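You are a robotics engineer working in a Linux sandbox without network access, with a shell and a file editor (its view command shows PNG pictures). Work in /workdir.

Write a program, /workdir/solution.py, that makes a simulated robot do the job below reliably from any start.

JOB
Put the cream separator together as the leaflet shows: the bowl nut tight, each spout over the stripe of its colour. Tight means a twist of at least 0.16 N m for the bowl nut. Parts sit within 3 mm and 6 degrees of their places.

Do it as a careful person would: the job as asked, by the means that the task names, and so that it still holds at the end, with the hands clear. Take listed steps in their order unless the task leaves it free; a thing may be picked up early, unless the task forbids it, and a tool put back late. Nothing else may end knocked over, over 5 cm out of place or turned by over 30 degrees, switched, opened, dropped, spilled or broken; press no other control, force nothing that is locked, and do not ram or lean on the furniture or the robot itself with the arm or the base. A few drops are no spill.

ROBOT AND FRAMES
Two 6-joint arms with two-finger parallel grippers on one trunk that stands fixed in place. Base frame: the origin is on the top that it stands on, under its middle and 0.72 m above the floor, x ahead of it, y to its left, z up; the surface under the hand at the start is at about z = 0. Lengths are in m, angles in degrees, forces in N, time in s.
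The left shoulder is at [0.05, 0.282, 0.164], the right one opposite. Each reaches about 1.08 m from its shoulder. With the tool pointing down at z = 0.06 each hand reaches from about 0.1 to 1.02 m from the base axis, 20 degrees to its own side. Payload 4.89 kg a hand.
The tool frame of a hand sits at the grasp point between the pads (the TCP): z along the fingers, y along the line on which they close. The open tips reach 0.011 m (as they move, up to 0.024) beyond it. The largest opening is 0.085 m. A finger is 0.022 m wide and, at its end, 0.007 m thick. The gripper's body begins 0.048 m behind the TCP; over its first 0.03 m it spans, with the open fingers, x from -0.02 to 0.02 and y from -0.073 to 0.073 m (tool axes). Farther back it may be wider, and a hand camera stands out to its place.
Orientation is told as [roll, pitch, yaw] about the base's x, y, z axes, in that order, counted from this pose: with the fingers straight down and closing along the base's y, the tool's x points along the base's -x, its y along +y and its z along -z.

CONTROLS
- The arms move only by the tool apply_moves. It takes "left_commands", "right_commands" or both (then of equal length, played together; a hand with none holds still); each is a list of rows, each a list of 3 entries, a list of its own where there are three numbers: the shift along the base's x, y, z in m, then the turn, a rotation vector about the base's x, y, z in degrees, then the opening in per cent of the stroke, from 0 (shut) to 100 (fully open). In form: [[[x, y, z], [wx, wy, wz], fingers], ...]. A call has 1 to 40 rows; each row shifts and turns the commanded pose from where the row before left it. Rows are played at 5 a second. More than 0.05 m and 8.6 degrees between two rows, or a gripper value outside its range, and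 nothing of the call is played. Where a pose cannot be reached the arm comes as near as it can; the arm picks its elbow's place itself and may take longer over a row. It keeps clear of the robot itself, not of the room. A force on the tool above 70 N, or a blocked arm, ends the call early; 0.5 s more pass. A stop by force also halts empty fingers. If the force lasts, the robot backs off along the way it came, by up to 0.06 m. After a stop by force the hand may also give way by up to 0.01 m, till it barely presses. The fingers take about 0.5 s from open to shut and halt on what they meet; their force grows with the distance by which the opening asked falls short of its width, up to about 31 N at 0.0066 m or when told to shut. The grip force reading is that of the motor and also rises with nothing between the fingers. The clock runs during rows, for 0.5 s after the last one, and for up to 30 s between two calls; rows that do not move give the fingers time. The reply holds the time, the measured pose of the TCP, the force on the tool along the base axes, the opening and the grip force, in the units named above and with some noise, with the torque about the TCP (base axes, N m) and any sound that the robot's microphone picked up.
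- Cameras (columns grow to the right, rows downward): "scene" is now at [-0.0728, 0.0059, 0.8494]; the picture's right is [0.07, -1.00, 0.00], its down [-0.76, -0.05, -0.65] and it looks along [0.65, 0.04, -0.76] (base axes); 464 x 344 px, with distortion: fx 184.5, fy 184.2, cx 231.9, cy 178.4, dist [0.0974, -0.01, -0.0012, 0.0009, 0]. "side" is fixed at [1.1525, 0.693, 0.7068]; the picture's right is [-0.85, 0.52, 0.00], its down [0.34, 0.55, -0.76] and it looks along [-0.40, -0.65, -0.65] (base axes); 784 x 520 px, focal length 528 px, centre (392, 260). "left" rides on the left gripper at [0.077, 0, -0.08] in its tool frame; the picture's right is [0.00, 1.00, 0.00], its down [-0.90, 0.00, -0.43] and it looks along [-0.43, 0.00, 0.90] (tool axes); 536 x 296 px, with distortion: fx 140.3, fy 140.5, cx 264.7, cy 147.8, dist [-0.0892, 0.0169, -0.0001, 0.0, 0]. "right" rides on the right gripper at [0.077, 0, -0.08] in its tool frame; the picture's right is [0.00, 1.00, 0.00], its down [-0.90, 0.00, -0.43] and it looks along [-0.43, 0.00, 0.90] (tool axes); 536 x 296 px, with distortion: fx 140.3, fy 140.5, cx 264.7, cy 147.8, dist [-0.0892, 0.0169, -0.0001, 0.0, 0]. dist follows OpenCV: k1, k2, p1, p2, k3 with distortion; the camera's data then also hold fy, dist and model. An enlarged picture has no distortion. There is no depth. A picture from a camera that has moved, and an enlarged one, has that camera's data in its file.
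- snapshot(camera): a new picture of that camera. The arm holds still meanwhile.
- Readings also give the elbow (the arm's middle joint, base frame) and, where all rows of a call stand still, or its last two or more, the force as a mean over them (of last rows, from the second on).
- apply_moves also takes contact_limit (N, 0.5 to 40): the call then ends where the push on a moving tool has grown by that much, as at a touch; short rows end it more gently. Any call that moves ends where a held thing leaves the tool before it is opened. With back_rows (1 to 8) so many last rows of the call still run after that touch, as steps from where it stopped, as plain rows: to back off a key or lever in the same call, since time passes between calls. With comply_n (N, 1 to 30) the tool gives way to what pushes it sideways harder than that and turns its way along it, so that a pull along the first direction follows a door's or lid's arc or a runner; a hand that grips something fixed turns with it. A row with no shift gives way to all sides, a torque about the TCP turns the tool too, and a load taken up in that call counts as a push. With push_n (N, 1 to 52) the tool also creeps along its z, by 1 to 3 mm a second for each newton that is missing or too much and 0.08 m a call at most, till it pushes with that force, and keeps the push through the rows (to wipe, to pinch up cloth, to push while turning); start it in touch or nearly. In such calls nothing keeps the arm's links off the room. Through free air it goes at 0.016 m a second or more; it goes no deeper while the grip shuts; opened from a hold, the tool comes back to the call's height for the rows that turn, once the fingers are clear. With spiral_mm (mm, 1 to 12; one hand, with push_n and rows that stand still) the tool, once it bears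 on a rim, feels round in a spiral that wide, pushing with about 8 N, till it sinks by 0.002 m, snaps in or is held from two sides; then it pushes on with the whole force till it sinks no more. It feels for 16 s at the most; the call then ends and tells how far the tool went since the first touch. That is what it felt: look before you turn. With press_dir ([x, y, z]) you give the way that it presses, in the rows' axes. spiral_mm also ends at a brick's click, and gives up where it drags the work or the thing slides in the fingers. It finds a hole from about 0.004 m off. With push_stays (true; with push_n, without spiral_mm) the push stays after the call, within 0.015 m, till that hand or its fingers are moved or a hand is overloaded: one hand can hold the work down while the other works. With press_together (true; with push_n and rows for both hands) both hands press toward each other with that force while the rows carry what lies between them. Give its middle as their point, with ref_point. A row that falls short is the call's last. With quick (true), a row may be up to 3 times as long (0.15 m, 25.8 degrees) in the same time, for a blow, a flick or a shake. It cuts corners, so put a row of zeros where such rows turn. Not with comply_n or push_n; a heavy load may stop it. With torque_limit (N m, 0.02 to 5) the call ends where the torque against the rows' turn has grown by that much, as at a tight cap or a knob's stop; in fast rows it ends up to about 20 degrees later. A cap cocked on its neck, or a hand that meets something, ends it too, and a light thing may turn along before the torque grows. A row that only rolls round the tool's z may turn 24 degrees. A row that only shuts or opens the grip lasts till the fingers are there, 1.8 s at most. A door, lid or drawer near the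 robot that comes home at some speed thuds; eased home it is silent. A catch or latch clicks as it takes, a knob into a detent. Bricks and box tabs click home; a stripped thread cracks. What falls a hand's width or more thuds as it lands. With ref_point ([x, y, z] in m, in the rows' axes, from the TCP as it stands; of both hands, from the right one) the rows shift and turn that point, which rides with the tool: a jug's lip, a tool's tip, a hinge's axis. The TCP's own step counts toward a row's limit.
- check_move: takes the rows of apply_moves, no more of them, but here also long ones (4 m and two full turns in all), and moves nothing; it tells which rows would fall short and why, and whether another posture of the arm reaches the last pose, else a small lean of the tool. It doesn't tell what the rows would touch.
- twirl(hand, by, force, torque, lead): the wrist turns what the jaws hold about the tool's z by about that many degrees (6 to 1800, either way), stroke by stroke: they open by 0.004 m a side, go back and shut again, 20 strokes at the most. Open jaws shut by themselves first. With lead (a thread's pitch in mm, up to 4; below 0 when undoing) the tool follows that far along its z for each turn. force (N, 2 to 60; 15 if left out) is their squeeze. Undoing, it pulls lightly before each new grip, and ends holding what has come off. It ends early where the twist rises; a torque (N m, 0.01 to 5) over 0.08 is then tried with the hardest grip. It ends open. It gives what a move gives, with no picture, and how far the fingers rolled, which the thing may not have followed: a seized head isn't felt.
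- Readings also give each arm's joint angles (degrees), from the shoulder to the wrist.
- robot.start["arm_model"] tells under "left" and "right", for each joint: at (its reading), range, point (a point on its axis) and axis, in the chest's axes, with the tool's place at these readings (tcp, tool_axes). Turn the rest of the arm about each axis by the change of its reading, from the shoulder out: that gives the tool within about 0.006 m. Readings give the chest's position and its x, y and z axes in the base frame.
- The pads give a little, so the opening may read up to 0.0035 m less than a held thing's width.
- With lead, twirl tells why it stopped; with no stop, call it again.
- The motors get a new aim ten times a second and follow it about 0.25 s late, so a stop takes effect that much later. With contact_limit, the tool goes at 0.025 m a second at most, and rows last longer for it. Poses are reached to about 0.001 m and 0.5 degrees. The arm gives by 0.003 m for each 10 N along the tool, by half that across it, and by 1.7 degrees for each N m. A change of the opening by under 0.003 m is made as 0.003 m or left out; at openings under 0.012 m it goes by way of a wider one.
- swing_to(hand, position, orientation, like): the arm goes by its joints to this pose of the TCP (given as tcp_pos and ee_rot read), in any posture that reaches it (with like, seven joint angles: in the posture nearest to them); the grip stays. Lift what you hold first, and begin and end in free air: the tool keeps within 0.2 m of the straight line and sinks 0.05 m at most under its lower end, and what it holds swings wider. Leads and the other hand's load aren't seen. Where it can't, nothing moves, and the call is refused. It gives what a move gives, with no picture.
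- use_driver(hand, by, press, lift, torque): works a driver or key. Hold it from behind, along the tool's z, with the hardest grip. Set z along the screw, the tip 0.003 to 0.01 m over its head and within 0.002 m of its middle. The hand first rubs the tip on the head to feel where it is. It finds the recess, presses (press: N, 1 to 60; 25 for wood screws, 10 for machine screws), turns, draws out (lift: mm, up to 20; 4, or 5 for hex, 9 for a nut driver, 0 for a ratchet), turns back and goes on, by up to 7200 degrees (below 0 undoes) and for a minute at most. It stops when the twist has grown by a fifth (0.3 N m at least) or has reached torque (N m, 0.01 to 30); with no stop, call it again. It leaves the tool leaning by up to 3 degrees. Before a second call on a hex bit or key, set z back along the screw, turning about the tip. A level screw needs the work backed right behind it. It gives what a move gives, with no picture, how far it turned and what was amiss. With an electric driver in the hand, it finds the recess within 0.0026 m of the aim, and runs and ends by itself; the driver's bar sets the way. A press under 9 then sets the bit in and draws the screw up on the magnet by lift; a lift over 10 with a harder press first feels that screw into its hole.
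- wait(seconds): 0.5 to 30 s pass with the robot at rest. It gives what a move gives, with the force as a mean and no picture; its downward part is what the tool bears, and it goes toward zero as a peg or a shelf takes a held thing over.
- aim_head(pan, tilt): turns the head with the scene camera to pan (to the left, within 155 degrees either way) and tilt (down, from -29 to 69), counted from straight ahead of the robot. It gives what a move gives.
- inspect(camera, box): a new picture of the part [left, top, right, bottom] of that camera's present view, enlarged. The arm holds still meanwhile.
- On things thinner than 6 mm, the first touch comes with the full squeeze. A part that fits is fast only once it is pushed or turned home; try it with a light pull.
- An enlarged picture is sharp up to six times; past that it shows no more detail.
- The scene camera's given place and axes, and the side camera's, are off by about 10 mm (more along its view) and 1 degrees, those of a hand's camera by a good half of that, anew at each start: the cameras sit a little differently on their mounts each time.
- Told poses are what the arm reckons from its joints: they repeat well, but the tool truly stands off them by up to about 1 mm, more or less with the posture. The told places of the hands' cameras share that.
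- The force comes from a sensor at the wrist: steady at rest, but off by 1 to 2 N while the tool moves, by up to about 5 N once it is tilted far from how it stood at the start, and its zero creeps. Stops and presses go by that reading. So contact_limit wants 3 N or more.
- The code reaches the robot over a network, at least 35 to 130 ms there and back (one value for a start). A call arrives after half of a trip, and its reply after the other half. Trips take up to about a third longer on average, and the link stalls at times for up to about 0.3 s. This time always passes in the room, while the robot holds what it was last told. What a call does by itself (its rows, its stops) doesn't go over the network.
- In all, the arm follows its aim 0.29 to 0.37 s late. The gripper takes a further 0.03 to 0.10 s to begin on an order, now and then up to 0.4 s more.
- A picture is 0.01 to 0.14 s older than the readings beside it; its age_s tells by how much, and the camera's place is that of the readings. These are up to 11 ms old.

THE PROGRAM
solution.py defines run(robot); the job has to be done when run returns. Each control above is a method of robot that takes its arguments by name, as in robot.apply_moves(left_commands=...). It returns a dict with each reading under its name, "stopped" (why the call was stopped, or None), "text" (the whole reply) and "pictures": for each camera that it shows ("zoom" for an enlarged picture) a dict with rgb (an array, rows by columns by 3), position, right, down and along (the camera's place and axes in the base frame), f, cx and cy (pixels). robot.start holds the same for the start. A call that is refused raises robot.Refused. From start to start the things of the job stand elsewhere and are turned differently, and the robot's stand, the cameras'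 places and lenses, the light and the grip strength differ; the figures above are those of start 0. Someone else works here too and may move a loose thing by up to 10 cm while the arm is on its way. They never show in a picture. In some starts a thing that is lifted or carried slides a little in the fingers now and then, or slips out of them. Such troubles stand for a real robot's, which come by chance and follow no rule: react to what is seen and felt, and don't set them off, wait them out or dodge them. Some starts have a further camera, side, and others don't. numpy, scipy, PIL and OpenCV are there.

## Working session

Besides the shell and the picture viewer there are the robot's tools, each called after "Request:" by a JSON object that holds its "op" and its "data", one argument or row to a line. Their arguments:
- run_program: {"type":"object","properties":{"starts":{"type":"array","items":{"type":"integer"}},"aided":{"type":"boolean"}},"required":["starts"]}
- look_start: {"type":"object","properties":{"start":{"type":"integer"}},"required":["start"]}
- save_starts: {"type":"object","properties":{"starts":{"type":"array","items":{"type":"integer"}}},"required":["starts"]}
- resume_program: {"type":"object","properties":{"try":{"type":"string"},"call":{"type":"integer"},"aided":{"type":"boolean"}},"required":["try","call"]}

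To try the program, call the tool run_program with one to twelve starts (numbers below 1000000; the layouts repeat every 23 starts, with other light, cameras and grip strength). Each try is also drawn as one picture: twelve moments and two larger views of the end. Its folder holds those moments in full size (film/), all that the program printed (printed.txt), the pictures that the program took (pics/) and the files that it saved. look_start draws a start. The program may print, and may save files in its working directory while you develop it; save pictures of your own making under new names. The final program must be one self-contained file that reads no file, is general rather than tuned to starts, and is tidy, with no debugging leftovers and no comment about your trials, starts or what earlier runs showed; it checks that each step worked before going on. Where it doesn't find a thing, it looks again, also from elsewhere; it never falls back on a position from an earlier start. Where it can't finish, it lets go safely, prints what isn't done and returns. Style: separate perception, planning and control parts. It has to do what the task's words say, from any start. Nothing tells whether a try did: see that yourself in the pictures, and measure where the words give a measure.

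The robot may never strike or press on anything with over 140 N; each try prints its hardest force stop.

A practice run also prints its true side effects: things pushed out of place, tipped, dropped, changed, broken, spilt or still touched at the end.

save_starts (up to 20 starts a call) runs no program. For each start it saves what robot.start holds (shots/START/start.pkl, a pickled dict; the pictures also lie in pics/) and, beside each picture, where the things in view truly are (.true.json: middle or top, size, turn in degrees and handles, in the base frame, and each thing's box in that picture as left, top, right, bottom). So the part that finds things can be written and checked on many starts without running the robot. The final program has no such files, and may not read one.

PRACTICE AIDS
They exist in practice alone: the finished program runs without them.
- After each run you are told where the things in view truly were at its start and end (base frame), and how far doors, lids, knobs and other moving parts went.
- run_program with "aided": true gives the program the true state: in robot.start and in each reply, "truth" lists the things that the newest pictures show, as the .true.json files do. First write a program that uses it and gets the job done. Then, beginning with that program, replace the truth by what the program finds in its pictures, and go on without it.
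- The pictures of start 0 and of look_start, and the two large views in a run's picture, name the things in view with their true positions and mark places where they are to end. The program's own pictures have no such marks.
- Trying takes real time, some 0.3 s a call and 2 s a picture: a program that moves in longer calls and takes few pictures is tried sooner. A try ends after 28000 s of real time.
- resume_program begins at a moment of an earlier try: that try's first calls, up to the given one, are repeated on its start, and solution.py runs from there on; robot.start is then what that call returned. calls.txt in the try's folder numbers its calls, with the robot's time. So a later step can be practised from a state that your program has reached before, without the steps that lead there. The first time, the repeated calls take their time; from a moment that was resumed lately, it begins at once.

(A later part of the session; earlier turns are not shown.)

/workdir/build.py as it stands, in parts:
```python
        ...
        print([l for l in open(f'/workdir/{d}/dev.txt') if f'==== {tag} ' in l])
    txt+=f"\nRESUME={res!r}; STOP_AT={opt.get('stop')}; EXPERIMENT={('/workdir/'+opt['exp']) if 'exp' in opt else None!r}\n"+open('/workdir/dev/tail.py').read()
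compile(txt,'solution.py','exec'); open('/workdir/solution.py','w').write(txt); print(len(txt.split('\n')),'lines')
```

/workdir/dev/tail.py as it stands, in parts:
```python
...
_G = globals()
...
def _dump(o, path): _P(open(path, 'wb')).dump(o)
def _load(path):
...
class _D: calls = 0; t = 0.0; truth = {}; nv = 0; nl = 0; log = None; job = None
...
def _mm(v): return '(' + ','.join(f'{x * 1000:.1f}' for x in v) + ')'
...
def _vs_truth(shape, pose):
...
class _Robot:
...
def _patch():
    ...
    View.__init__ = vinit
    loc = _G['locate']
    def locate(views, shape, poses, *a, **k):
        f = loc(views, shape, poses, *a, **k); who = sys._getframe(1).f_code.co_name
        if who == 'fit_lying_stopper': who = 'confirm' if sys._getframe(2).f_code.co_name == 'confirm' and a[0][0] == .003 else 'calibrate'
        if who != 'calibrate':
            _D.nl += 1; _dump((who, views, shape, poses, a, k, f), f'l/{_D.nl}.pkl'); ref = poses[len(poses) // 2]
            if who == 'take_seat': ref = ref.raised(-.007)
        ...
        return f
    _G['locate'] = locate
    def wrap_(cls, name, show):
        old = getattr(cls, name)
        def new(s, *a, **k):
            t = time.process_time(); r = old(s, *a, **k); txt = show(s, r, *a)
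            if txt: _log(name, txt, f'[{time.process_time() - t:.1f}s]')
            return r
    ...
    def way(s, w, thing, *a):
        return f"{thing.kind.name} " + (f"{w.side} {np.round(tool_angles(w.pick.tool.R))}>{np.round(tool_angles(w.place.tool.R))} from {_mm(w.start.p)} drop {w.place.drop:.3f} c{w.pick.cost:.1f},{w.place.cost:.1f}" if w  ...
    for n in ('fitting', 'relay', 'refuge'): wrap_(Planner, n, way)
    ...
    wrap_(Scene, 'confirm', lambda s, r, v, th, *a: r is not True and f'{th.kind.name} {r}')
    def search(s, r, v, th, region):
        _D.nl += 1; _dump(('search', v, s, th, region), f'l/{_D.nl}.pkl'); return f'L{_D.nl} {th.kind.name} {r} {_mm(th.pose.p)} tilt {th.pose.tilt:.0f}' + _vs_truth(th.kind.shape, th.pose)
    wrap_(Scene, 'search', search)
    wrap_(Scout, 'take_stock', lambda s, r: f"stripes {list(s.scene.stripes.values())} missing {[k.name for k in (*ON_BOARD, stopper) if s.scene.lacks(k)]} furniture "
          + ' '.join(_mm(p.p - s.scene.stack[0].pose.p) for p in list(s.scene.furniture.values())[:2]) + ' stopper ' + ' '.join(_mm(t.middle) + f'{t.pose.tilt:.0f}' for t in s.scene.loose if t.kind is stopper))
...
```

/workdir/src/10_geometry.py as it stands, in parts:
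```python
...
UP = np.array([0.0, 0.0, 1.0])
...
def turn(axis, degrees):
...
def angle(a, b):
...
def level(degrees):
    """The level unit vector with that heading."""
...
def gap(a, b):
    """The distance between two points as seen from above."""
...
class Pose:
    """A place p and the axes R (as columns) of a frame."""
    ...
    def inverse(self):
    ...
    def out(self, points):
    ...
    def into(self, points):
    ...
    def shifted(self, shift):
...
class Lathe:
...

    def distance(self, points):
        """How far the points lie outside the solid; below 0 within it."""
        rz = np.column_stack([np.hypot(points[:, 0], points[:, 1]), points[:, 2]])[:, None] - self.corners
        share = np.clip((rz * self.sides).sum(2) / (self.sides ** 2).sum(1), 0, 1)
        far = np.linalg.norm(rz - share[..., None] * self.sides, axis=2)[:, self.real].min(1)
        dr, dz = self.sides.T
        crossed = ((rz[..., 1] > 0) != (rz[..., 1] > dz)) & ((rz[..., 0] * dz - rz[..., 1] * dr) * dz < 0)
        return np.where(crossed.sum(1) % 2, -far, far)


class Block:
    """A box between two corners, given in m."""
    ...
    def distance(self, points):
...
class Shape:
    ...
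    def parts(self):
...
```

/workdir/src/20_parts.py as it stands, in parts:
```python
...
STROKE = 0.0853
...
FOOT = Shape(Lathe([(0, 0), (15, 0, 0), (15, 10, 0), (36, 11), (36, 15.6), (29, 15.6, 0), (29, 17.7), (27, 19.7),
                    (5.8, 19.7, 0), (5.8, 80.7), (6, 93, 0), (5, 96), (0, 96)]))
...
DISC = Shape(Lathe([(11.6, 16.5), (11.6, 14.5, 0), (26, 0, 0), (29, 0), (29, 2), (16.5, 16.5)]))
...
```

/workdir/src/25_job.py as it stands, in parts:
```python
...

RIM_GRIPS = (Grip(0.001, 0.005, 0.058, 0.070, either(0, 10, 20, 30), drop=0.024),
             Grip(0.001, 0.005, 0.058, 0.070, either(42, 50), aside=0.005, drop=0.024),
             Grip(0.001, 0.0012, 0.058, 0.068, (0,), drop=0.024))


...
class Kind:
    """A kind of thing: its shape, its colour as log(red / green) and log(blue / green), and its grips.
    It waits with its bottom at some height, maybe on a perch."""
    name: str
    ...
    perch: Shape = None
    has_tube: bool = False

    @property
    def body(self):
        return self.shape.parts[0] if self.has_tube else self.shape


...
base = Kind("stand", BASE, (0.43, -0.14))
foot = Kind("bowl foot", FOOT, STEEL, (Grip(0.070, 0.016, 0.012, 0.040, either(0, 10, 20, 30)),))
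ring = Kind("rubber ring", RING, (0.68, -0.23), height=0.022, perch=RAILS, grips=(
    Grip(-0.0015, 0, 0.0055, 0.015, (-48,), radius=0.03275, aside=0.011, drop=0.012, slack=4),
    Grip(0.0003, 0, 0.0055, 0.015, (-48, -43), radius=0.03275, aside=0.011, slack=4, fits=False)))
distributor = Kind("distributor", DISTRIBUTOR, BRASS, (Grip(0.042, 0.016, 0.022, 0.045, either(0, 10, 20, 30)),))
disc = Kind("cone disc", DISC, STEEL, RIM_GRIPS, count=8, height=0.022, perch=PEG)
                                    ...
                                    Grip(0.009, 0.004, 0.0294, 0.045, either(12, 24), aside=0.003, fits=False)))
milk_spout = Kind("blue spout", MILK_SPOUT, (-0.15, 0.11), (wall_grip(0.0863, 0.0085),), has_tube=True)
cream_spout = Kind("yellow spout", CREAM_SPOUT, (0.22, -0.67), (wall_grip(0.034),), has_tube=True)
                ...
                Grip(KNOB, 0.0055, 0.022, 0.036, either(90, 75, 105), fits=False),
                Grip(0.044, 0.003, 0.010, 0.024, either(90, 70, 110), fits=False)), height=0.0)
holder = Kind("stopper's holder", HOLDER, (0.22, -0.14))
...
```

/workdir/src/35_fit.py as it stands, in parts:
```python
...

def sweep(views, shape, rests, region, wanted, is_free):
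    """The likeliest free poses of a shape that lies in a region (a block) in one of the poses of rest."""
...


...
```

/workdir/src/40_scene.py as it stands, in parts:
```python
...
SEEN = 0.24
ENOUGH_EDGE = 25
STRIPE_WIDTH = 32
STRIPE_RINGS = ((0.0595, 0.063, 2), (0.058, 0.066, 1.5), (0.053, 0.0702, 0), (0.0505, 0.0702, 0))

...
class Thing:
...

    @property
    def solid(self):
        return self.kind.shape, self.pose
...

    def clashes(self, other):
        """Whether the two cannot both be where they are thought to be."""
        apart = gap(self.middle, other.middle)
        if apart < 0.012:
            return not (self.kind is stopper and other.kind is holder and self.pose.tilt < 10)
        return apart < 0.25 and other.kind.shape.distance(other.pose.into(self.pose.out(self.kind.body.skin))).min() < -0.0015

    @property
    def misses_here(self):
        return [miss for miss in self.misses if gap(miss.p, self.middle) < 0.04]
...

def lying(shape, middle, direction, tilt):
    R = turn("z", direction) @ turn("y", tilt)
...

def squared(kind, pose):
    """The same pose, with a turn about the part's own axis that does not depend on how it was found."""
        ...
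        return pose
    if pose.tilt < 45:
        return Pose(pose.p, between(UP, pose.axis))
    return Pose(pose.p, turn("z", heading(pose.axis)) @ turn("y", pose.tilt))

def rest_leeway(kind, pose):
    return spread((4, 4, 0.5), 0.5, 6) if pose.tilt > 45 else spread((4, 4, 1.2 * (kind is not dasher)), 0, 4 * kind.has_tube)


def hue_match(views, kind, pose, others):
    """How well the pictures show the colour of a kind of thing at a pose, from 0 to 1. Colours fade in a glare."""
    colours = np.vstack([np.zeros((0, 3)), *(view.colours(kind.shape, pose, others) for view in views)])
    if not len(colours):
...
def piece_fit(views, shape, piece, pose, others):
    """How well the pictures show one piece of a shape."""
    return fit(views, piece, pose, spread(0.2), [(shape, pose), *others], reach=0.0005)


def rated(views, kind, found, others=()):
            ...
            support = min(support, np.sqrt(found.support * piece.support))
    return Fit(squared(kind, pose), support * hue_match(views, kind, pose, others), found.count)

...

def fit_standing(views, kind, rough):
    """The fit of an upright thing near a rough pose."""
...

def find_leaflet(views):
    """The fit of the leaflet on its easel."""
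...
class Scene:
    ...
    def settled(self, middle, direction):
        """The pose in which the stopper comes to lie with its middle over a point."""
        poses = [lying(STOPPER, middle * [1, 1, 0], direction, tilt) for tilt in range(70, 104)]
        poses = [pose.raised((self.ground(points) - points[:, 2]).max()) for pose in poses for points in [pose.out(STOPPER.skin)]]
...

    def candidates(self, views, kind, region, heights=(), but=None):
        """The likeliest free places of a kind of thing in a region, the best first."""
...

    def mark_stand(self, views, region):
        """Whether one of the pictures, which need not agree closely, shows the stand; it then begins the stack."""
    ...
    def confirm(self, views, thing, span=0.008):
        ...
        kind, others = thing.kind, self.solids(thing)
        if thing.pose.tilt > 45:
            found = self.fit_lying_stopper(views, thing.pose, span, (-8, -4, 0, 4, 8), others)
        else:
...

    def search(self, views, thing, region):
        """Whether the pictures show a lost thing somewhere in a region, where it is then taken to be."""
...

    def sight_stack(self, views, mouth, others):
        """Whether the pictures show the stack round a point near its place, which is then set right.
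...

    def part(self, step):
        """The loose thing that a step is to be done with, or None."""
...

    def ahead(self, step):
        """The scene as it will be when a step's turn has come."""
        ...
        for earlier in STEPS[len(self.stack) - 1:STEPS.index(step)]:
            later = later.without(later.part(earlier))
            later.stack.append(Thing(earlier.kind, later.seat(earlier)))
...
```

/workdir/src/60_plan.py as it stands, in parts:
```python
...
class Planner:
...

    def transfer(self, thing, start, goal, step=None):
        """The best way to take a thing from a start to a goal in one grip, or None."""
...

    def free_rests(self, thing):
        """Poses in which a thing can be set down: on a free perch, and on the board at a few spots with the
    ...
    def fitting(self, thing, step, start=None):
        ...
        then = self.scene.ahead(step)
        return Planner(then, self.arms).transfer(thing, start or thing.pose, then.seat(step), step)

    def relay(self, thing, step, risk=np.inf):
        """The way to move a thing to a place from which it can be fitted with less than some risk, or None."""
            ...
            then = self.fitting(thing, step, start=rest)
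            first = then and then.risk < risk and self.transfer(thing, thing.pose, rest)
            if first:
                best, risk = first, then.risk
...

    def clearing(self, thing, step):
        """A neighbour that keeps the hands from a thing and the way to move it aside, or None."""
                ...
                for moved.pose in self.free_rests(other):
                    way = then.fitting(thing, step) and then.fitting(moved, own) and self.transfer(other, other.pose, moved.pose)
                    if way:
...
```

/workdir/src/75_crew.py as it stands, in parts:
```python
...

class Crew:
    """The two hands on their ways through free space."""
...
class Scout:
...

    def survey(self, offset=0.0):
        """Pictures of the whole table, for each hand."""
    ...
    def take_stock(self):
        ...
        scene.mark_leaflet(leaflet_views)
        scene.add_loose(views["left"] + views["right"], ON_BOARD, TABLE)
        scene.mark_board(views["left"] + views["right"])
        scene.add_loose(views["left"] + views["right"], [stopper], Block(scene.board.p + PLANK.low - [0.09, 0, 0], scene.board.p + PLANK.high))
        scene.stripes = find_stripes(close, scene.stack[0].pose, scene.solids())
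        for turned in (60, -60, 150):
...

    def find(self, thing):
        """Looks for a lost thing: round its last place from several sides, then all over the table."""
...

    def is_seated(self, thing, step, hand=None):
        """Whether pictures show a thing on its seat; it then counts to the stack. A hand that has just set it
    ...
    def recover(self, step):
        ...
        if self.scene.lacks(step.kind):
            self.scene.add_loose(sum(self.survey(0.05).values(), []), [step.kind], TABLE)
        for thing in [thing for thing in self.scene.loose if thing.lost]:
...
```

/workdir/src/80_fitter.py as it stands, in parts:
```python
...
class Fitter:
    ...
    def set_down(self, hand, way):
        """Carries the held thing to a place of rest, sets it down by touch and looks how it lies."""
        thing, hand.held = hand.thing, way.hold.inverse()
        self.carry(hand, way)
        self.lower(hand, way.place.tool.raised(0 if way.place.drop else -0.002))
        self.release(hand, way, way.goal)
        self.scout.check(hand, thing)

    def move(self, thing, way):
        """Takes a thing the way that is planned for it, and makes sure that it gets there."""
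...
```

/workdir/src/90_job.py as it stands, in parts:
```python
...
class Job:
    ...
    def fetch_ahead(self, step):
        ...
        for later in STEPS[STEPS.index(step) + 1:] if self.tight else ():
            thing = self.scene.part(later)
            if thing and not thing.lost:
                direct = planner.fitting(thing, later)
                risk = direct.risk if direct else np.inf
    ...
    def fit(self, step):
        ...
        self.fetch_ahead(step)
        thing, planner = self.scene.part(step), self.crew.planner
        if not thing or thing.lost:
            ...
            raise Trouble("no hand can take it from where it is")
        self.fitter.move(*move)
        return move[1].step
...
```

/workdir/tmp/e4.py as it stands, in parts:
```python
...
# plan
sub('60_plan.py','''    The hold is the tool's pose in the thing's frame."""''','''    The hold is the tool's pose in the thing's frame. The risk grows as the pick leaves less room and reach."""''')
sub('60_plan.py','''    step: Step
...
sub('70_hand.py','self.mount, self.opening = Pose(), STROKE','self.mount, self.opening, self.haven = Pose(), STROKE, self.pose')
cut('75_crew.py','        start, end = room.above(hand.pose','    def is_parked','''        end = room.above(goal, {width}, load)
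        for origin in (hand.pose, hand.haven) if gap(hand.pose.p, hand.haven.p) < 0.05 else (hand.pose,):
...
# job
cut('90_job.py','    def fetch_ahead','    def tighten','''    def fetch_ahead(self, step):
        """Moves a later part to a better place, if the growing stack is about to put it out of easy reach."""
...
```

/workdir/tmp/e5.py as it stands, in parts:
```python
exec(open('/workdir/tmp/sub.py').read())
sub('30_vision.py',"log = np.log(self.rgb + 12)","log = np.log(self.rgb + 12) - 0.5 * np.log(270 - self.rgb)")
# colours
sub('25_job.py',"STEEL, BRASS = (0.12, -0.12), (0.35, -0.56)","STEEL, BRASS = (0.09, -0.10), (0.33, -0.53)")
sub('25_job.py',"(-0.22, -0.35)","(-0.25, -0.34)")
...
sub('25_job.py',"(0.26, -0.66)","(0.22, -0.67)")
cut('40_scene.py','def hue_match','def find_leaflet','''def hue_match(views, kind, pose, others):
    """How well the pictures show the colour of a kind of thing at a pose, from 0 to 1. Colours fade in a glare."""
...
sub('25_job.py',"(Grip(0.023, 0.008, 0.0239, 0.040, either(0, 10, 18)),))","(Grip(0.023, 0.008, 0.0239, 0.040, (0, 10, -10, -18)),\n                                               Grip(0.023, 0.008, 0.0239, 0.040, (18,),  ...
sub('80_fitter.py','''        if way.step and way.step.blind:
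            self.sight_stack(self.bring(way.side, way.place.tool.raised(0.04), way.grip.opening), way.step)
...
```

```bash
cd /workdir; cat > tmp/d3.py <<'EOF'
exec(open('/workdir/dev/rep.py').read().split("if __name__")[0])
def sink(shape, tilts):
    r, z = np.vstack([solid.corners for solid, _ in shape.pieces]).T
    t = np.radians(tilts)[..., None]
    return (r * np.sin(t) - z * np.cos(t)).max(-1)
def stable(shape):
    t=np.arange(0,182); h=sink(shape,np.minimum(t,360-t))+shape.skin[:,2].mean()*np.cos(np.radians(t))
    return [int(k) for k in t[1:-1][(h[1:-1]<h[:-2])&(h[1:-1]<h[2:])]], [int(k) for k in t[1:-1][(h[1:-1]>h[:-2])&(h[1:-1]>h[2:])]]
for k in (*ON_BOARD,stopper): print(k.name, stable(k.body))
def grounded(shape,direction,tilt):
    pose=lying(shape,np.zeros(3),direction,tilt)
    return Pose((*pose.p[:2],sink(shape,tilt)),pose.R)
def groups(kind):
    yield 'up',[Pose(UP*h) for h in (0,.012)]
    for tilt in (16,32,*stable(kind.body)[0]):
        yield tilt,[grounded(kind.body,d,tilt) for d in range(0,360,30 if tilt<45 else 15 if tilt<170 else 360)]
def sweep2(views, shape, rests, region, wanted, is_free, ground):
    step = float(np.clip(shape.radius / 14, 0.002, 0.004))
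    grid_, cell = lattice((10 * step, 10 * step, 0), step * 0.999), 21 * step
    peaks = []
    for x, y in product(*(np.arange(region.low[k] + cell / 2, region.high[k] + cell / 2, cell) for k in (0, 1))):
        near = [view for view in views if view.frames((x, y, rests[0].p[2]), -15)]
        shifts=grid_+np.outer(ground(grid_+(x,y,0)),UP)
        for rest in rests if near else ():
            pose = rest.shifted((x, y, 0))
            scores = scan(near, shape, pose, shifts, step)
            peaks.append((scores.max(), pose.shifted(shifts[scores.argmax()])))
    best = []
    for _, pose in sorted(peaks, key=lambda peak: -peak[0]):
        if len(best) < wanted and all(gap(pose.p, p.p) > 0.012 or angle(pose.axis, p.axis) > 30 for p in best):
            best += [pose] * is_free(pose)
    return best
if __name__=='__main__':
  for f in sorted(glob.glob('runs/025_start*/c/drop*.pkl'))[int(sys.argv[1])::2]:
    d=_load(f); t=d['truth']; th=d['thing']; kind=th.kind
    if kind not in (disc,top_cone,distributor,nut,hood) : continue
    sc=Scene(); vars(sc).update(d['scene']); views=d['views']; spot=th.middle*[1,1,0]
    near = Block(spot - [0.14, 0.14, 0], spot + [0.14, 0.14, 0.05]); out=[]; t0=time.process_time()
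    known=[o for o in sc.loose+sc.stack if o is not th]
    free=lambda pose: all(gap(pose.out(kind.body.middle),o.middle)>.015 for o in known)
    for tag,rests in groups(kind):
        for rough in sweep2(views,kind.body,rests,near,4,free,sc.ground):
            one=fit(views,kind.shape,rough,spread((4,4,4),10,10),sc.solids(th),reach=.004)
            one=rated(views,kind,one,sc.solids(th))
            if free(one.pose): out.append((one.support,tag,one))
    out.sort(key=lambda o:-o[0]); b=out[0][2]
    other=next((o for o in out if gap(o[2].pose.out(kind.shape.middle),b.pose.out(kind.shape.middle))>.02),None)
    wrong=next((o for o in out if gap(o[2].pose.out(kind.shape.middle),b.pose.out(kind.shape.middle))<.02 and angle(o[2].pose.axis,b.pose.axis)>10),None)
    print(f[14:16],f[23:-4],f'{kind.name[:9]:9s} s{b.support:.2f} n{b.count} via {out[0][1]} tilt {b.pose.tilt:.0f}',t and f"true {t['tilt']} d{_mm(np.array(t['centre'])-b.pose.out(kind.shape.middle))}",'free',sc.is_free(Thing(kind,b.pose),th),'| other',other and f'{other[0]:.2f} n{other[2].count} t{other[2].pose.tilt:.0f}','| wrong',wrong and f'{wrong[0]:.2f} t{wrong[2].pose.tilt:.0f}',f'{time.process_time()-t0:.0f}s',flush=True)
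EOF
(OMP_NUM_THREADS=1 python3 tmp/d3.py 0 > tmp/o0.txt 2>&1 &  OMP_NUM_THREADS=1 python3 tmp/d3.py 1 > tmp/o1.txt 2>&1; wait); cat tmp/o0.txt; tail -n +15 tmp/o1.txt
```

```text
bowl foot ([111, 180], [72, 176])
rubber ring ([90, 180], [86, 94])
distributor ([107, 180], [53, 167])
cone disc ([180], [77])
green top cone ([120, 180], [70, 138])
bowl hood ([90, 119, 180], [49, 97, 151])
bowl nut ([90, 180], [66, 114])
blue spout ([90, 180], [45, 128])
yellow spout ([90, 180], [80, 111])
float chamber ([90, 180], [76, 118])
float ([90, 152, 180], [80, 96, 165])
milk tank ([180], [115])
stopper's holder ([90, 180], [60, 120])
stopper ([85, 180], [3, 166])
48 0 green top s0.67 n375 via 32 tilt 36 true 34 d(-0.0,-0.9,1.3) free True | other 0.09 n371 t15 | wrong 0.56 t164 14s
48 3 cone disc s0.73 n216 via 180 tilt 175 true 175 d(-0.3,-0.9,-0.7) free True | other 0.29 n273 t21 | wrong 0.48 t2 7s
48 5 cone disc s0.61 n267 via 32 tilt 39 true 40 d(0.0,-1.6,0.1) free False | other 0.22 n228 t169 | wrong 0.30 t15 7s
49 1 cone disc s0.59 n315 via 16 tilt 1 true 0 d(-0.3,-0.9,0.3) free True | other 0.37 n24 t178 | wrong 0.44 t32 6s
49 3 distribut s0.54 n348 via up tilt 0 true 0 d(-0.5,-1.2,-1.1) free True | other 0.09 n140 t104 | wrong 0.41 t15 9s
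49 5 bowl nut  s0.64 n115 via 90 tilt 91 None free True | other 0.27 n69 t90 | wrong 0.61 t89 11s
50 1 cone disc s0.72 n337 via 32 tilt 33 true 31 d(0.2,-0.0,0.0) free True | other 0.22 n248 t8 | wrong 0.59 t147 7s
50 3 cone disc s0.68 n335 via 32 tilt 35 true 32 d(0.9,0.7,1.1) free True | other 0.31 n218 t22 | wrong 0.56 t25 6s
50 5 bowl nut  s0.71 n149 via up tilt 0 None free True | other 0.28 n70 t100 | wrong 0.70 t180 11s
55 1 cone disc s0.75 n297 via 32 tilt 21 true 19 d(-0.9,0.2,-0.7) free False | other 0.53 n37 t170 | wrong 0.54 t4 6s
55 3 distribut s0.58 n363 via up tilt 0 true 0 d(-0.4,-0.6,-0.5) free True | other 0.17 n274 t110 | wrong 0.20 t21 9s
55 7 bowl hood s0.63 n528 via up tilt 1 true 0 d(-0.2,-0.8,-0.1) free True | other 0.25 n330 t175 | wrong 0.31 t11 11s
55 9 cone disc s0.77 n307 via 16 tilt 34 true 33 d(0.3,0.2,0.3) free True | other 0.27 n145 t11 | wrong 0.45 t19 7s
59 1 cone disc s0.87 n182 via 180 tilt 179 true 0 d(1.1,0.0,14.0) free True | other 0.19 n194 t33 | wrong 0.84 t1 6s
59 2 cone disc s0.74 n331 via 32 tilt 35 true 34 d(1.1,-0.1,0.2) free True | other 0.17 n299 t7 | wrong 0.55 t20 6s
59 4 cone disc s0.81 n333 via 32 tilt 36 true 35 d(1.1,-0.2,0.9) free True | other 0.67 n12 t176 | wrong 0.51 t171 6s
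63 0 green top s0.76 n387 via up tilt 15 true 14 d(-0.3,1.6,-0.3) free True | other 0.05 n101 t173 | wrong 0.74 t166 12s
63 3 distribut s0.56 n330 via up tilt 0 true 0 d(-0.9,2.0,-1.1) free True | other 0.16 n253 t106 | wrong 0.17 t14 9s
63 7 cone disc s0.76 n334 via 16 tilt 29 true 27 d(-0.5,1.2,-0.2) free False | other 0.64 n305 t27 | wrong 0.50 t10 6s
48 1 cone disc s0.70 n338 via 32 tilt 35 true 35 d(-0.6,-0.8,0.1) free True | other 0.24 n254 t21 | wrong 0.44 t169 7s
48 2 cone disc s0.75 n322 via up tilt 16 true 13 d(-0.8,-1.2,-0.3) free True | other 0.24 n217 t171 | wrong 0.64 t164 7s
49 0 green top s0.50 n320 via 120 tilt 118 true 121 d(-1.0,-0.7,-0.5) free True | other 0.08 n216 t176 | wrong 0.21 t174 14s
49 2 cone disc s0.81 n182 via 180 tilt 179 true 0 d(-0.8,-0.2,13.9) free True | other 0.18 n161 t17 | wrong 0.76 t0 6s
49 4 cone disc s0.88 n181 via 180 tilt 179 true 0 d(-0.3,-0.8,14.2) free True | other 0.13 n131 t8 | wrong 0.77 t1 7s
49 6 bowl hood s0.59 n557 via up tilt 1 true 0 d(-1.2,-0.5,-0.2) free True | other 0.28 n469 t88 | wrong 0.30 t179 12s
49 8 cone disc s0.81 n334 via 16 tilt 28 true 27 d(-0.1,-0.6,-0.8) free True | other 0.20 n135 t168 | wrong 0.52 t166 7s
50 0 green top s0.56 n375 via up tilt 2 true 0 d(1.0,-0.5,0.2) free True | other 0.06 n155 t176 | wrong 0.52 t170 13s
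50 2 cone disc s0.66 n346 via 32 tilt 32 true 33 d(0.8,-0.1,-0.4) free True | other 0.33 n63 t12 | wrong 0.46 t16 7s
50 6 bowl hood s0.28 n347 via 119 tilt 120 true 12 d(-40.8,2.3,37.1) free False | other 0.28 n353 t124 | wrong 0.26 t18 12s
50 8 cone disc s0.71 n330 via 32 tilt 33 true 33 d(0.6,0.7,-0.5) free True | other 0.20 n169 t170 | wrong 0.44 t14 6s
55 0 green top s0.75 n386 via 16 tilt 12 true 12 d(-0.5,0.1,0.4) free True | other 0.06 n125 t176 | wrong 0.54 t174 13s
55 2 cone disc s0.78 n329 via 16 tilt 32 true 32 d(0.3,-0.8,-0.0) free True | other 0.16 n211 t165 | wrong 0.52 t33 6s
55 4 cone disc s0.73 n328 via 32 tilt 34 true 33 d(-0.5,0.1,-0.0) free True | other 0.31 n124 t169 | wrong 0.47 t15 6s
55 6 bowl nut  s0.67 n152 via 180 tilt 179 None free True | other 0.10 n65 t23 | wrong 0.66 t2 10s
59 0 green top s0.55 n319 via 120 tilt 119 true 119 d(1.5,-0.1,-0.8) free True | other 0.03 n296 t22 | wrong 0.17 t172 13s
59 3 distribut s0.66 n247 via 107 tilt 107 true 106 d(1.2,0.4,0.7) free False | other 0.20 n165 t112 | wrong 0.20 t8 9s
59 7 cone disc s0.80 n343 via 32 tilt 36 true 35 d(0.9,0.4,-0.1) free True | other 0.30 n137 t20 | wrong 0.58 t29 6s
63 1 cone disc s0.83 n220 via 180 tilt 180 true 180 d(-0.3,2.2,-1.9) free True | other 0.17 n326 t9 | wrong 0.51 t1 6s
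63 2 cone disc s0.77 n330 via 16 tilt 17 true 15 d(-0.6,1.7,0.0) free True | other 0.21 n284 t13 | wrong 0.54 t1 6s
63 4 cone disc s0.77 n320 via 16 tilt 32 true 31 d(-0.5,1.8,0.0) free True | other 0.24 n148 t12 | wrong 0.48 t33 6s
63 6 bowl hood s0.62 n519 via up tilt 1 true 0 d(-0.5,1.6,-0.1) free True | other 0.26 n538 t6 | wrong 0.33 t13 12s
```

```bash
cd /workdir; cat > tmp/e6.py <<'EOF'
exec(open('/workdir/tmp/sub.py').read())
# ---- geometry
sub('10_geometry.py','''    def distance(self, points):
        return np.min([solid.distance(place.into(points)) for solid, place in self.pieces], axis=0)''','''    def distance(self, points):
        return np.min([solid.distance(place.into(points)) for solid, place in self.pieces], axis=0)

    def lying(self, spot, direction, tilt):
        """The pose in which a turned body leans in a direction, with its middle over a spot of level ground."""
        R = turn("z", direction) @ turn("y", tilt)
        radii, heights = np.vstack([solid.corners for solid, _ in self.pieces]).T
        sunk = (radii * np.sin(np.radians(tilt)) - heights * R[2, 2]).max()
        return Pose(spot - R @ self.middle * [1, 1, 0] + UP * sunk, R)''')
# ---- kinds
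sub('25_job.py','''RIM_GRIPS = (Grip(0.001, 0.005, 0.058, 0.070, either(0, 10, 20, 30), drop=0.024),
             Grip(0.001, 0.005, 0.058, 0.070, either(42, 50), aside=0.005, drop=0.024),
             Grip(0.001, 0.0012, 0.058, 0.068, (0,), drop=0.024))
''','''def righting_grip(height, depth, width, pitches):
    return Grip(height, depth, width, min(width + 0.014, STROKE), either(*pitches), drop=0.016, fits=False)


RIM_GRIPS = (Grip(0.001, 0.005, 0.058, 0.070, either(0, 10, 20, 30), drop=0.024),
             Grip(0.001, 0.005, 0.058, 0.070, either(42, 50), aside=0.005, drop=0.024),
             Grip(0.001, 0.0012, 0.058, 0.068, (0,), drop=0.024),
             righting_grip(0.001, 0.006, 0.058, (75, 90, 105, 118)))
''')
sub('25_job.py','''    It waits with its bottom at some height, maybe on a perch."""''','''    It waits with its bottom at some height, maybe on a perch. It may fall over and lie at some tilts, and
    tips upright by itself from some leans."""''')
sub('25_job.py','''    has_tube: bool = False

''','''    has_tube: bool = False
    falls: tuple = ()
    leans: tuple = ()

''')
cut('25_job.py','foot = Kind(','ring = Kind(','''foot = Kind("bowl foot", FOOT, STEEL, falls=(111,), leans=(20,),
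            grips=(Grip(0.070, 0.016, 0.012, 0.040, either(0, 10, 20, 30)), righting_grip(0.046, 0.01, 0.012, (60, 75))))
''')
cut('25_job.py','distributor = Kind(','milk_spout = Kind(','''distributor = Kind("distributor", DISTRIBUTOR, BRASS, falls=(107,), leans=(20, 35), grips=(
    Grip(0.042, 0.016, 0.022, 0.045, either(0, 10, 20, 30)), righting_grip(0.039, 0.006, 0.022, (60, 75, 90))))
disc = Kind("cone disc", DISC, STEEL, RIM_GRIPS, count=8, height=0.022, perch=PEG, falls=(180,), leans=(50, 62))
top_cone = Kind("green top cone", TOP_CONE, (-0.25, -0.34), height=0.022, perch=PEG, falls=(120, 180), leans=(25, 42, 56),
                grips=(Grip(0.0225, 0.004, 0.0296, 0.045, either(0, 10, 18)), *RIM_GRIPS))
hood = Kind("bowl hood", HOOD, STEEL, falls=(90, 119), leans=(20, 35), grips=(
    Grip(0.0595, 0.005, 0.0387, 0.055, either(0, 10, 20)), Grip(0.026, 0.007, 0.0707, STROKE, either(20, 30)),
    righting_grip(0.024, 0.012, 0.0707, (50, 70))))
nut = Kind("bowl nut", NUT, BRASS, falls=(90,), leans=(25, 45), grips=(
    Grip(0.007, 0.005, 0.0294, 0.045, (0,)), Grip(0.009, 0.004, 0.0294, 0.045, either(12, 24), aside=0.003, fits=False),
    righting_grip(0.0066, 0.005, 0.0294, (55, 75))))
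''')
sub('25_job.py','''either(90, 70, 110), fits=False)), height=0.0)''','''either(90, 70, 110), fits=False)), falls=(84,))''')
# ---- fit
cut('35_fit.py','def sweep(','    best = []','''def sweep(views, shape, rests, region, wanted, is_free, ground=None):
    """The likeliest free poses of a shape that lies in a region (a block) in one of the poses of rest.
    These count from the ground, if a function for its height is given."""
    step = float(np.clip(shape.radius / 14, 0.002, 0.004))
    shifts, cell = lattice((10 * step, 10 * step, 0), step * 0.999), 21 * step
    peaks = []
    for x, y in product(*(np.arange(region.low[k] + cell / 2, region.high[k] + cell / 2, cell) for k in (0, 1))):
        near = [view for view in views if view.frames((x, y, rests[0].p[2]), -15)]
        if ground:
            shifts[:, 2] = ground(shifts + (x, y, 0))
        for rest in rests if near else ():
            pose = rest.shifted((x, y, 0))
            scores = scan(near, shape, pose, shifts, step)
            peaks.append((scores.max(), pose.shifted(shifts[scores.argmax()])))
''')
# ---- scene
f='40_scene.py'
sub(f,'ENOUGH_EDGE = 25\n','ENOUGH_EDGE = 25\nUPRIGHT, OVERTURNED = 4, 50\n')
cut(f,'    def clashes(','    @property\n    def misses_here','''    def clashes(self, other):
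        """Whether the two cannot both be where they are thought to be. A leaning thing is known less well."""
        apart = gap(self.middle, other.middle)
        if apart < 0.012:
            return not (self.kind is stopper and other.kind is holder and self.pose.tilt < 10)
        doubt = 0.0015 if self.pose.tilt < UPRIGHT or self.kind is stopper else 0.005
        return apart < 0.25 and other.kind.shape.distance(other.pose.into(self.pose.out(self.kind.body.skin))).min() < -doubt

''')
cut(f,'def lying(','def squared(','')
sub(f,'    if pose.tilt < 45:\n        return Pose(pose.p, between','    if pose.tilt < OVERTURNED:\n        return Pose(pose.p, between')
cut(f,'def rest_leeway(','def hue_match','''def rest_leeway(kind, pose):
    if pose.tilt < UPRIGHT:
        return spread((4, 4, 1.2 * (kind is not dasher)), 0, 4 * kind.has_tube)
    return spread((4, 4, 0.5), 0.5, 6) if kind is stopper else spread((4, 4, 1.2), 2, 2)


''')
sub(f,'    return Fit(squared(kind, pose), support * hue_match','    return Fit(pose, support * hue_match')
cut(f,'def fit_standing(','def find_leaflet','''def fit_rough(views, kind, rough, leeway, others=()):
    """The fit of a kind of thing near a rough pose; a spout's tube may point anywhere."""
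    if kind.has_tube:
        rough = fit(views, kind.body, rough, leeway, others, reach=0.004).pose
        rough = turned_to_tube(views, kind, rough, range(0, 360, 2), 0.003, others)
    return fit(views, kind.shape, rough, leeway, others, reach=0.004)


def rests(kind):
    """Groups of like poses in which a kind of thing may have come to lie: upright, leaning on something or overturned."""
    yield [Pose(), Pose(UP * (kind.height - BOARD))][:1 + bool(kind.perch)]
    for tilt in (16, 32) * (kind is not stopper) + kind.falls:
        step = 30 if tilt < OVERTURNED else 15 if tilt < 180 else 360
        yield [kind.body.lying(np.zeros(3), direction, tilt) for direction in range(0, 360, step)]


''')
sub(f,"poses = [lying(STOPPER, middle * [1, 1, 0], direction, tilt) for tilt in range(70, 104)]","poses = [STOPPER.lying(middle, direction, tilt) for tilt in range(70, 104)]")
cut(f,'    def candidates(','    def mark_stand','''    def add(self, thing):
        self.loose.append(thing)
        if thing.kind.perch and abs(thing.pose.p[2] - thing.kind.height) < 0.005:
            self.perches.append((thing.kind.perch, Pose((*thing.pose.p[:2], BOARD))))

    def candidates(self, views, kind, region):
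        """The likeliest free places in a region at which a kind of thing stands waiting, the best first."""
        waiting, fits = Pose(UP * kind.height), []
        for rough in sweep(views, kind.body, [waiting], region, kind.count + 5, lambda pose: self.is_free(Thing(kind, pose))):
            near = framing(views, rough.out(kind.body.middle))
            fits.append(rated(near, kind, fit_rough(near, kind, rough, rest_leeway(kind, rough))))
        return sorted(fits, key=lambda found: -found.support)

    def add_waiting(self, views, kinds, region):
        """Adds the things of some kinds that the pictures show standing in a region."""
        offers = [(found, kind) for kind in kinds for found in self.candidates(views, kind, region)]
        for found, kind in sorted(offers, key=lambda offer: -offer[0].support):
            thing = Thing(kind, found.pose)
            if found.support > SEEN and self.lacks(kind) and self.is_free(thing):
                self.add(thing)

    def fit_stray(self, views, thing, rough):
        """The fit near a rough pose of a thing that may lie anyhow."""
        kind, others = thing.kind, self.solids(thing)
        views = framing(views, rough.out(kind.body.middle))
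        if kind is stopper and rough.tilt > OVERTURNED:
            found = self.fit_lying_stopper(views, rough, 0.016, (-6, 0, 6, 174, 180, 186), others)
        else:
            found = fit_rough(views, kind, rough, spread(4, 10, 10), others)
        if found.pose.tilt < UPRIGHT:
            upright = Pose(found.pose.p, turn("z", found.pose.yaw))
            found = fit(views, kind.shape, upright, rest_leeway(kind, upright), others)
        return rated(views, kind, replace(found, pose=squared(kind, found.pose)), others)

    def strays(self, views, thing, region):
        """The likeliest free places in a region of a thing that may lie anyhow, the best first."""
        def is_free(pose):
            return self.is_free(Thing(thing.kind, pose), thing)

        def merit(found):
            return found.support * found.count ** 0.5 * 0.7 ** len(replace(thing, pose=found.pose).misses_here)

        fits = [self.fit_stray(views, thing, rough) for group in rests(thing.kind)
                for rough in sweep(views, thing.kind.body, group, region, 5 + len(group) // 3, is_free, self.ground)]
        best, middle = [], thing.kind.body.middle
        for found in sorted(fits, key=merit, reverse=True):
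            apart = all(gap(found.pose.out(middle), other.pose.out(middle)) > 0.02 for other in best)
            best += [found] * (apart and found.support > SEEN / 2 and is_free(found.pose))
        return best

''')
sub(f,"        if thing.pose.tilt > 45:\n            found = self.fit_lying","        if kind is stopper and thing.pose.tilt > OVERTURNED:\n            found = self.fit_lying")
cut(f,'    def search(','    def sight_stack','')
cut(f,'    def part(self, step)','    def ahead','''    def parts(self, step):
        """The loose things that a step can be done with: those that lean first, overturned and lost ones last."""
        things = [thing for thing in self.loose if thing.kind is step.kind]
        return sorted(things, key=lambda thing: (thing.lost, thing.pose.tilt > OVERTURNED, len(thing.misses_here),
                                                 thing.pose.tilt < UPRIGHT, gap(thing.pose.p, self.stack[0].pose.p)))

''')
sub(f,"later = later.without(later.part(earlier))","later = later.without(next(iter(later.parts(earlier)), None))")
# ---- plan
f='60_plan.py'
cut(f,'    def transfer(self','    def free_rests','''    def transfer(self, thing, start, goals, step=None):
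        """The best way to take a thing from a start to one of some goals in one grip, or None."""
        return self._transfer(thing, start, goals, step, 15) or self._transfer(thing, start, goals, step, 6)

    def _pairings(self, thing, start, goals, step, spacing):
        """Ways to pick and place a thing that the arms reach, as (cost, side, grip, pitch, pick, place).
        The last two are the thing's pose with a hold. The fingers close about level."""
        def strain(side, tool, screw=0.0):
            arm = self.arms[side]
            fine = abs(tool.R[2, 1]) < 0.27 and (not screw or arm.posture(tool)[1] - screw > -arm.roll_range)
            return arm.strain(tool) if fine else np.inf

        for side, (cost, grip, pitch, holds) in product(self.arms, list(self.holds(thing.kind, step, spacing))):
            picks = [((start, hold), start * hold) for hold in holds]
            picks = [(strain(side, tool) + self.misgiving(thing, tool, grip.point(pitch)), pick, tool) for pick, tool in picks]
            picks = [entry for entry in picks if entry[0] < np.inf]
            for goal, hold in product(goals, holds) if picks else ():
                end = goal * hold
                second, place = strain(side, end, step.screw if step else 0), (goal, hold)
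                any_turn = not thing.kind.has_tube and (step or thing.kind is not stopper)
                for first, pick, tool in picks if second < np.inf else ():
                    if any_turn or pick[1] is hold:
                        turning = np.arccos(np.clip(tool.R[:, 1] @ end.R[:, 1], -1, 1))
                        yield cost + first + second + 0.15 * turning, side, grip, pitch, pick, place

    def _transfer(self, thing, start, goals, step, spacing):
        ways, stops, routes = list(self._pairings(thing, start, goals, step, spacing)), {}, 0
        queue = sorted((way[0], k, False) for k, way in enumerate(ways))
        while queue and routes < 6:
            cost, k, checked = heapq.heappop(queue)
            _, side, grip, pitch, (_, hold), (goal, leave) = ways[k]
            for key, drop in (((side, start, hold), 0.0), ((side, goal, leave), grip.drop)):
                if key not in stops:
                    stops[key] = self.stop(side, thing, grip, *key[1:], drop)
                if not stops[key]:
                    break
            else:
                pick, place = stops[side, start, hold], stops[side, goal, leave]
                if not checked:
                    heapq.heappush(queue, (cost + pick.cost + place.cost, k, True))
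                    continue
                routes += 1
                if self.room(side, thing).route(pick.hover, place.hover, grip.width, load_points(thing.kind.shape, hold.inverse())):
                    return Transfer(side, grip, grip.point(pitch), hold, pick, place, start, goal * leave * hold.inverse(),
                                    step, pick.cost + self.arms[side].strain(pick.tool))
        return None

''')
sub(f,"start or thing.pose, then.seat(step), step)","start or thing.pose, [then.seat(step)], step)")
sub(f,'''    def relay(self, thing, step, risk=np.inf):''','''    def resting(self, thing, rest):
        """The way to take a thing to a pose of rest, or None. An overturned one may be left leaning, to tip into it."""
        leans = thing.kind.leans if thing.pose.tilt > OVERTURNED else ()
        goals = [thing.kind.body.lying(rest.p, direction, lean) for lean, direction in product(leans, range(0, 360, 30))]
        return self.transfer(thing, thing.pose, [rest, *goals])

    def relay(self, thing, step, risk=np.inf):''')
sub(f,"self.transfer(thing, thing.pose, rest)\n            if first","self.resting(thing, rest)\n            if first")
sub(f,"self.transfer(other, other.pose, moved.pose)","self.resting(other, moved.pose)")
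# ---- scout
f='75_crew.py'
sub(f,'''    def survey(self, offset=0.0):''','''    def views_round(self, region, distance, turns):
        """Pictures of a region (a block) from several sides."""
        target = (region.low + region.high) / 2
        return [view for turned in turns for view in self.views_of(region.corners, target, distance, turned)]

    def survey(self, offset=0.0):''')
cut(f,'        scene.add_loose(views["left"] + views["right"], ON_BOARD','        scene.stripes = find_stripes(close','''        views = views["left"] + views["right"]
        scene.add_waiting(views, ON_BOARD, TABLE)
        scene.mark_board(views)
        for kind in filter(scene.lacks, (*ON_BOARD, stopper)):
            self.discover(kind, views, Block(scene.board.p + PLANK.low - [0.09, 0, 0], scene.board.p + PLANK.high))
''')
cut(f,'    def find(self, thing)','    def is_seated','''    def single_out(self, thing, views, region):
        """Whether a close look at one of its likeliest places in a region shows a lost thing."""
        for guess in self.scene.strays(views, thing, region)[:3]:
            middle = guess.pose.out(thing.kind.body.middle)
            close = self.views_round(square(middle, thing.kind.shape.radius + 0.012), 0.19, (0, 120))
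            for found in self.scene.strays(close + views, thing, square(middle, 0.02))[:1]:
                if found.support > 1.2 * SEEN and found.count > 3 * ENOUGH_EDGE:
                    thing.pose, thing.lost = found.pose, False
                    return True
        return False

    def discover(self, kind, views, region):
        """Looks in a region for a thing that has not been seen yet."""
        thing = Thing(kind, self.scene.board, lost=True)
        if self.single_out(thing, views, region):
            self.scene.add(thing)

    def find(self, thing):
        """Looks for a lost thing: round its last place from several sides, then all over the table."""
        near = square(thing.middle, 0.14)
        views = self.views_round(near, 0.28, (0, 120, -120))
        if len(thing.misses_here) > 1 or not self.single_out(thing, views, near):
            self.single_out(thing, sum(self.survey().values(), views), TABLE)

''')
sub(f,"self.scene.add_loose(sum(self.survey(0.05).values(), []), [step.kind], TABLE)","self.discover(step.kind, sum(self.survey(0.05).values(), []), TABLE)")
sub(f,'''class Crew:''','''def square(spot, reach):
    """The region on the table within some reach of a spot."""
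    return Block((spot[0] - reach, spot[1] - reach, 0), (spot[0] + reach, spot[1] + reach, 0.05))


class Crew:''')
# ---- fitter
f='80_fitter.py'
sub(f,'''        self.release(hand, way, way.goal)
        self.scout.check(hand, thing)''','''        self.release(hand, way, way.goal)
        thing.lost = way.goal.tilt > UPRIGHT and thing.kind is not stopper
        if not thing.lost:
            self.scout.check(hand, thing)''')
sub(f,"sets it down by touch and looks how it lies.","sets it down by touch and looks how it lies.\n        One that is left leaning tips over, and has to be found anew.")
f='90_job.py'
cut(f,'            thing = self.scene.part(later)','                direct = planner','''            for thing in [thing for thing in self.scene.parts(later) if not thing.lost]:
''')
cut(f,'        thing, planner = self.scene.part(step)','        self.fitter.move(*move)','''        things, planner = [thing for thing in self.scene.parts(step) if not thing.lost], self.crew.planner
        if not things:
            raise Trouble("it is not in sight")
        moves = ((thing, way) for thing in things if (way := planner.advancing(thing, step)))
        move = next(moves, None) or planner.clearing(things[0], step)
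        if not move:
            things[0].lost = True
            things[0].misses.append(Pose(things[0].middle))
            raise Trouble("no hand can take it from where it is")
''')
sub('60_plan.py','''    def clearing(self, thing, step):''','''    def advancing(self, thing, step):
        """The way to take a thing to its seat, or else to a better place; or None. One that the fingers have
        missed again and again is rather moved first."""
        awkward = len(thing.misses_here) > 1 and self.relay(thing, step)
        return awkward or self.fitting(thing, step) or self.relay(thing, step)

    def clearing(self, thing, step):''')
EOF
python3 tmp/e6.py && python3 - <<'EOF'
s=open('/workdir/dev/tail.py').read()
i=s.index("    def search(s, r, v, th, region):"); j=s.index("    wrap_(Scout, 'take_stock'")
s=s[:i]+'''    def strays(s, r, v, th, region):
        _D.nl += 1; _dump(('search', v, s, th, region), f'l/{_D.nl}.pkl')
        return f'L{_D.nl} {th.kind.name} {len(v)}v ' + ' ; '.join(f's{f.support:.2f} n{f.count} {_mm(f.pose.p)} tilt {f.pose.tilt:.0f}' + (_vs_truth(th.kind.shape, f.pose) if k == 0 else '') for k, f in enumerate(r[:3]))
    wrap_(Scene, 'strays', strays)
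'''+s[j:]
s=s.replace("who = sys._getframe(1).f_code.co_name\n","who = sys._getframe(1).f_code.co_name\n        if who == 'locate_part': return f\n")
s=s.replace('''    _G['locate'] = locate
''','''    _G['locate'] = locate
    lp = _G['locate_part']
    def locate_part(views, kind, poses, *a):
        f = lp(views, kind, poses, *a); note(sys._getframe(1).f_code.co_name, views, kind.shape, poses, a, {}, f); return f
    _G['locate_part'] = locate_part
''')
a=s.index("            _D.nl += 1; _dump((who, views"); b=s.index("        return f\n    _G['locate']")
body=s[a:b]
s=s[:a]+"            note(who, views, shape, poses, a, k, f)\n"+s[b:]
s=s.replace("    loc = _G['locate']\n","    def note(who, views, shape, poses, a, k, f):\n"+body+"    loc = _G['locate']\n")
s=s.replace("from {_mm(w.start.p)} drop","from {_mm(w.start.p)} t{w.start.tilt:.0f}>{w.goal.tilt:.0f} drop")
open('/workdir/dev/tail.py','w').write(s)
EOF
python3 build.py; grep -n "\.part(\|transfer(\|lying(\|add_loose\|fit_standing" src/* tmp/u1.py tmp/u4.py; cat tmp/u4.py
```

```text
2347 lines
src/10_geometry.py:244:    def lying(self, spot, direction, tilt):
src/40_scene.py:124:        yield [kind.body.lying(np.zeros(3), direction, tilt) for direction in range(0, 360, step)]
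src/40_scene.py:200:        poses = [STOPPER.lying(middle, direction, tilt) for tilt in range(70, 104)]
src/60_plan.py:79:    def transfer(self, thing, start, goals, step=None):
src/60_plan.py:81:        return self._transfer(thing, start, goals, step, 15) or self._transfer(thing, start, goals, step, 6)
src/60_plan.py:104:    def _transfer(self, thing, start, goals, step, spacing):
src/60_plan.py:152:        return Planner(then, self.arms).transfer(thing, start or thing.pose, [then.seat(step)], step)
src/60_plan.py:157:        goals = [thing.kind.body.lying(rest.p, direction, lean) for lean, direction in product(leans, range(0, 360, 30))]
src/60_plan.py:158:        return self.transfer(thing, thing.pose, [rest, *goals])
tmp/u4.py:8:    sc.add_loose(vs,[stopper],Block(sc.board.p + PLANK.low - [0.09, 0, 0], sc.board.p + PLANK.high))
tmp/u4.py:16:            x=sc.part(later)
tmp/u4.py:21:        th=sc.part(st); p=pl.fitting(th,st)
exec(open('/workdir/tmp/u1.py').read())
import os
def fresh(r):
    p=f'/workdir/tmp/fresh/{r}.pkl'; os.makedirs('/workdir/tmp/fresh',exist_ok=True)
    sc,pl,vs=views_of(r)
    if os.path.exists(p): vars(sc).update(_U(open(p,'rb')).load()); return sc,pl
    sc.loose=[t for t in sc.loose if t.kind is not stopper]; upgrade(sc,vs)
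    sc.add_loose(vs,[stopper],Block(sc.board.p + PLANK.low - [0.09, 0, 0], sc.board.p + PLANK.high))
    sc.furniture[DASHER_BLADES]=Pose(sc.stack[0].pose.p*[1,1,0]+[-.515,-.17,0])
    _dump(vars(sc),p); return sc,pl
def play(sc,pl,upto=99,quiet=('disc',)):
    out=[]; tight=False
    while len(sc.stack)<=min(len(STEPS),upto):
        st=STEPS[len(sc.stack)-1]; t=time.time(); txt=''
        for later in STEPS[STEPS.index(st)+1:] if tight else ():
            x=sc.part(later)
            d=pl.fitting(x,later); risk=d.risk if d else np.inf
            if risk>CHANCY:
                w=pl.relay(x,later,risk-EASY); txt+=f'[EARLY r{risk:.1f} {x.kind.name} {desc(w)}] '
                if w: x.pose=squared(x.kind,w.goal)
        th=sc.part(st); p=pl.fitting(th,st)
        if not p:
            w=pl.relay(th,st); mv=(th,w) if w else pl.clearing(th,st)
            if mv: txt+=f'[MOVE {mv[0].kind.name} {desc(mv[1])} to {np.round(mv[1].goal.p-sc.stack[0].pose.p,2)}] '; mv[0].pose=squared(mv[0].kind,mv[1].goal); p=pl.fitting(th,st)
        if txt or not p or st.kind.name.split()[-1] not in quiet: out.append(f'{st.kind.name.split()[-1]} {txt}{desc(p)} r{p.risk if p else 99:.1f} {time.time()-t:.0f}s')
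        sc.loose.remove(th); th.pose=sc.seat(st); sc.stack.append(th)
        if st.screw:
            t=time.time(); b=pl.tightening(th,sc.stack[-2]); out.append(f'TIGHT {b and (b[0],np.round(tool_angles(b[1].tool.R)))} {time.time()-t:.0f}s'); th.pose=th.pose.raised(-NUT_RUN); tight=True
    return out
if sys.argv[0].endswith('u4.py'):
  for r in R20[int(sys.argv[1])::int(sys.argv[2])]:
    sc,pl=fresh(r); print(r,np.round(sc.stack[0].pose.p[:2],2),' | '.join(play(sc,pl,quiet=('disc','foot','distributor','cone','nut','chamber','spout','tank'))),flush=True)
```

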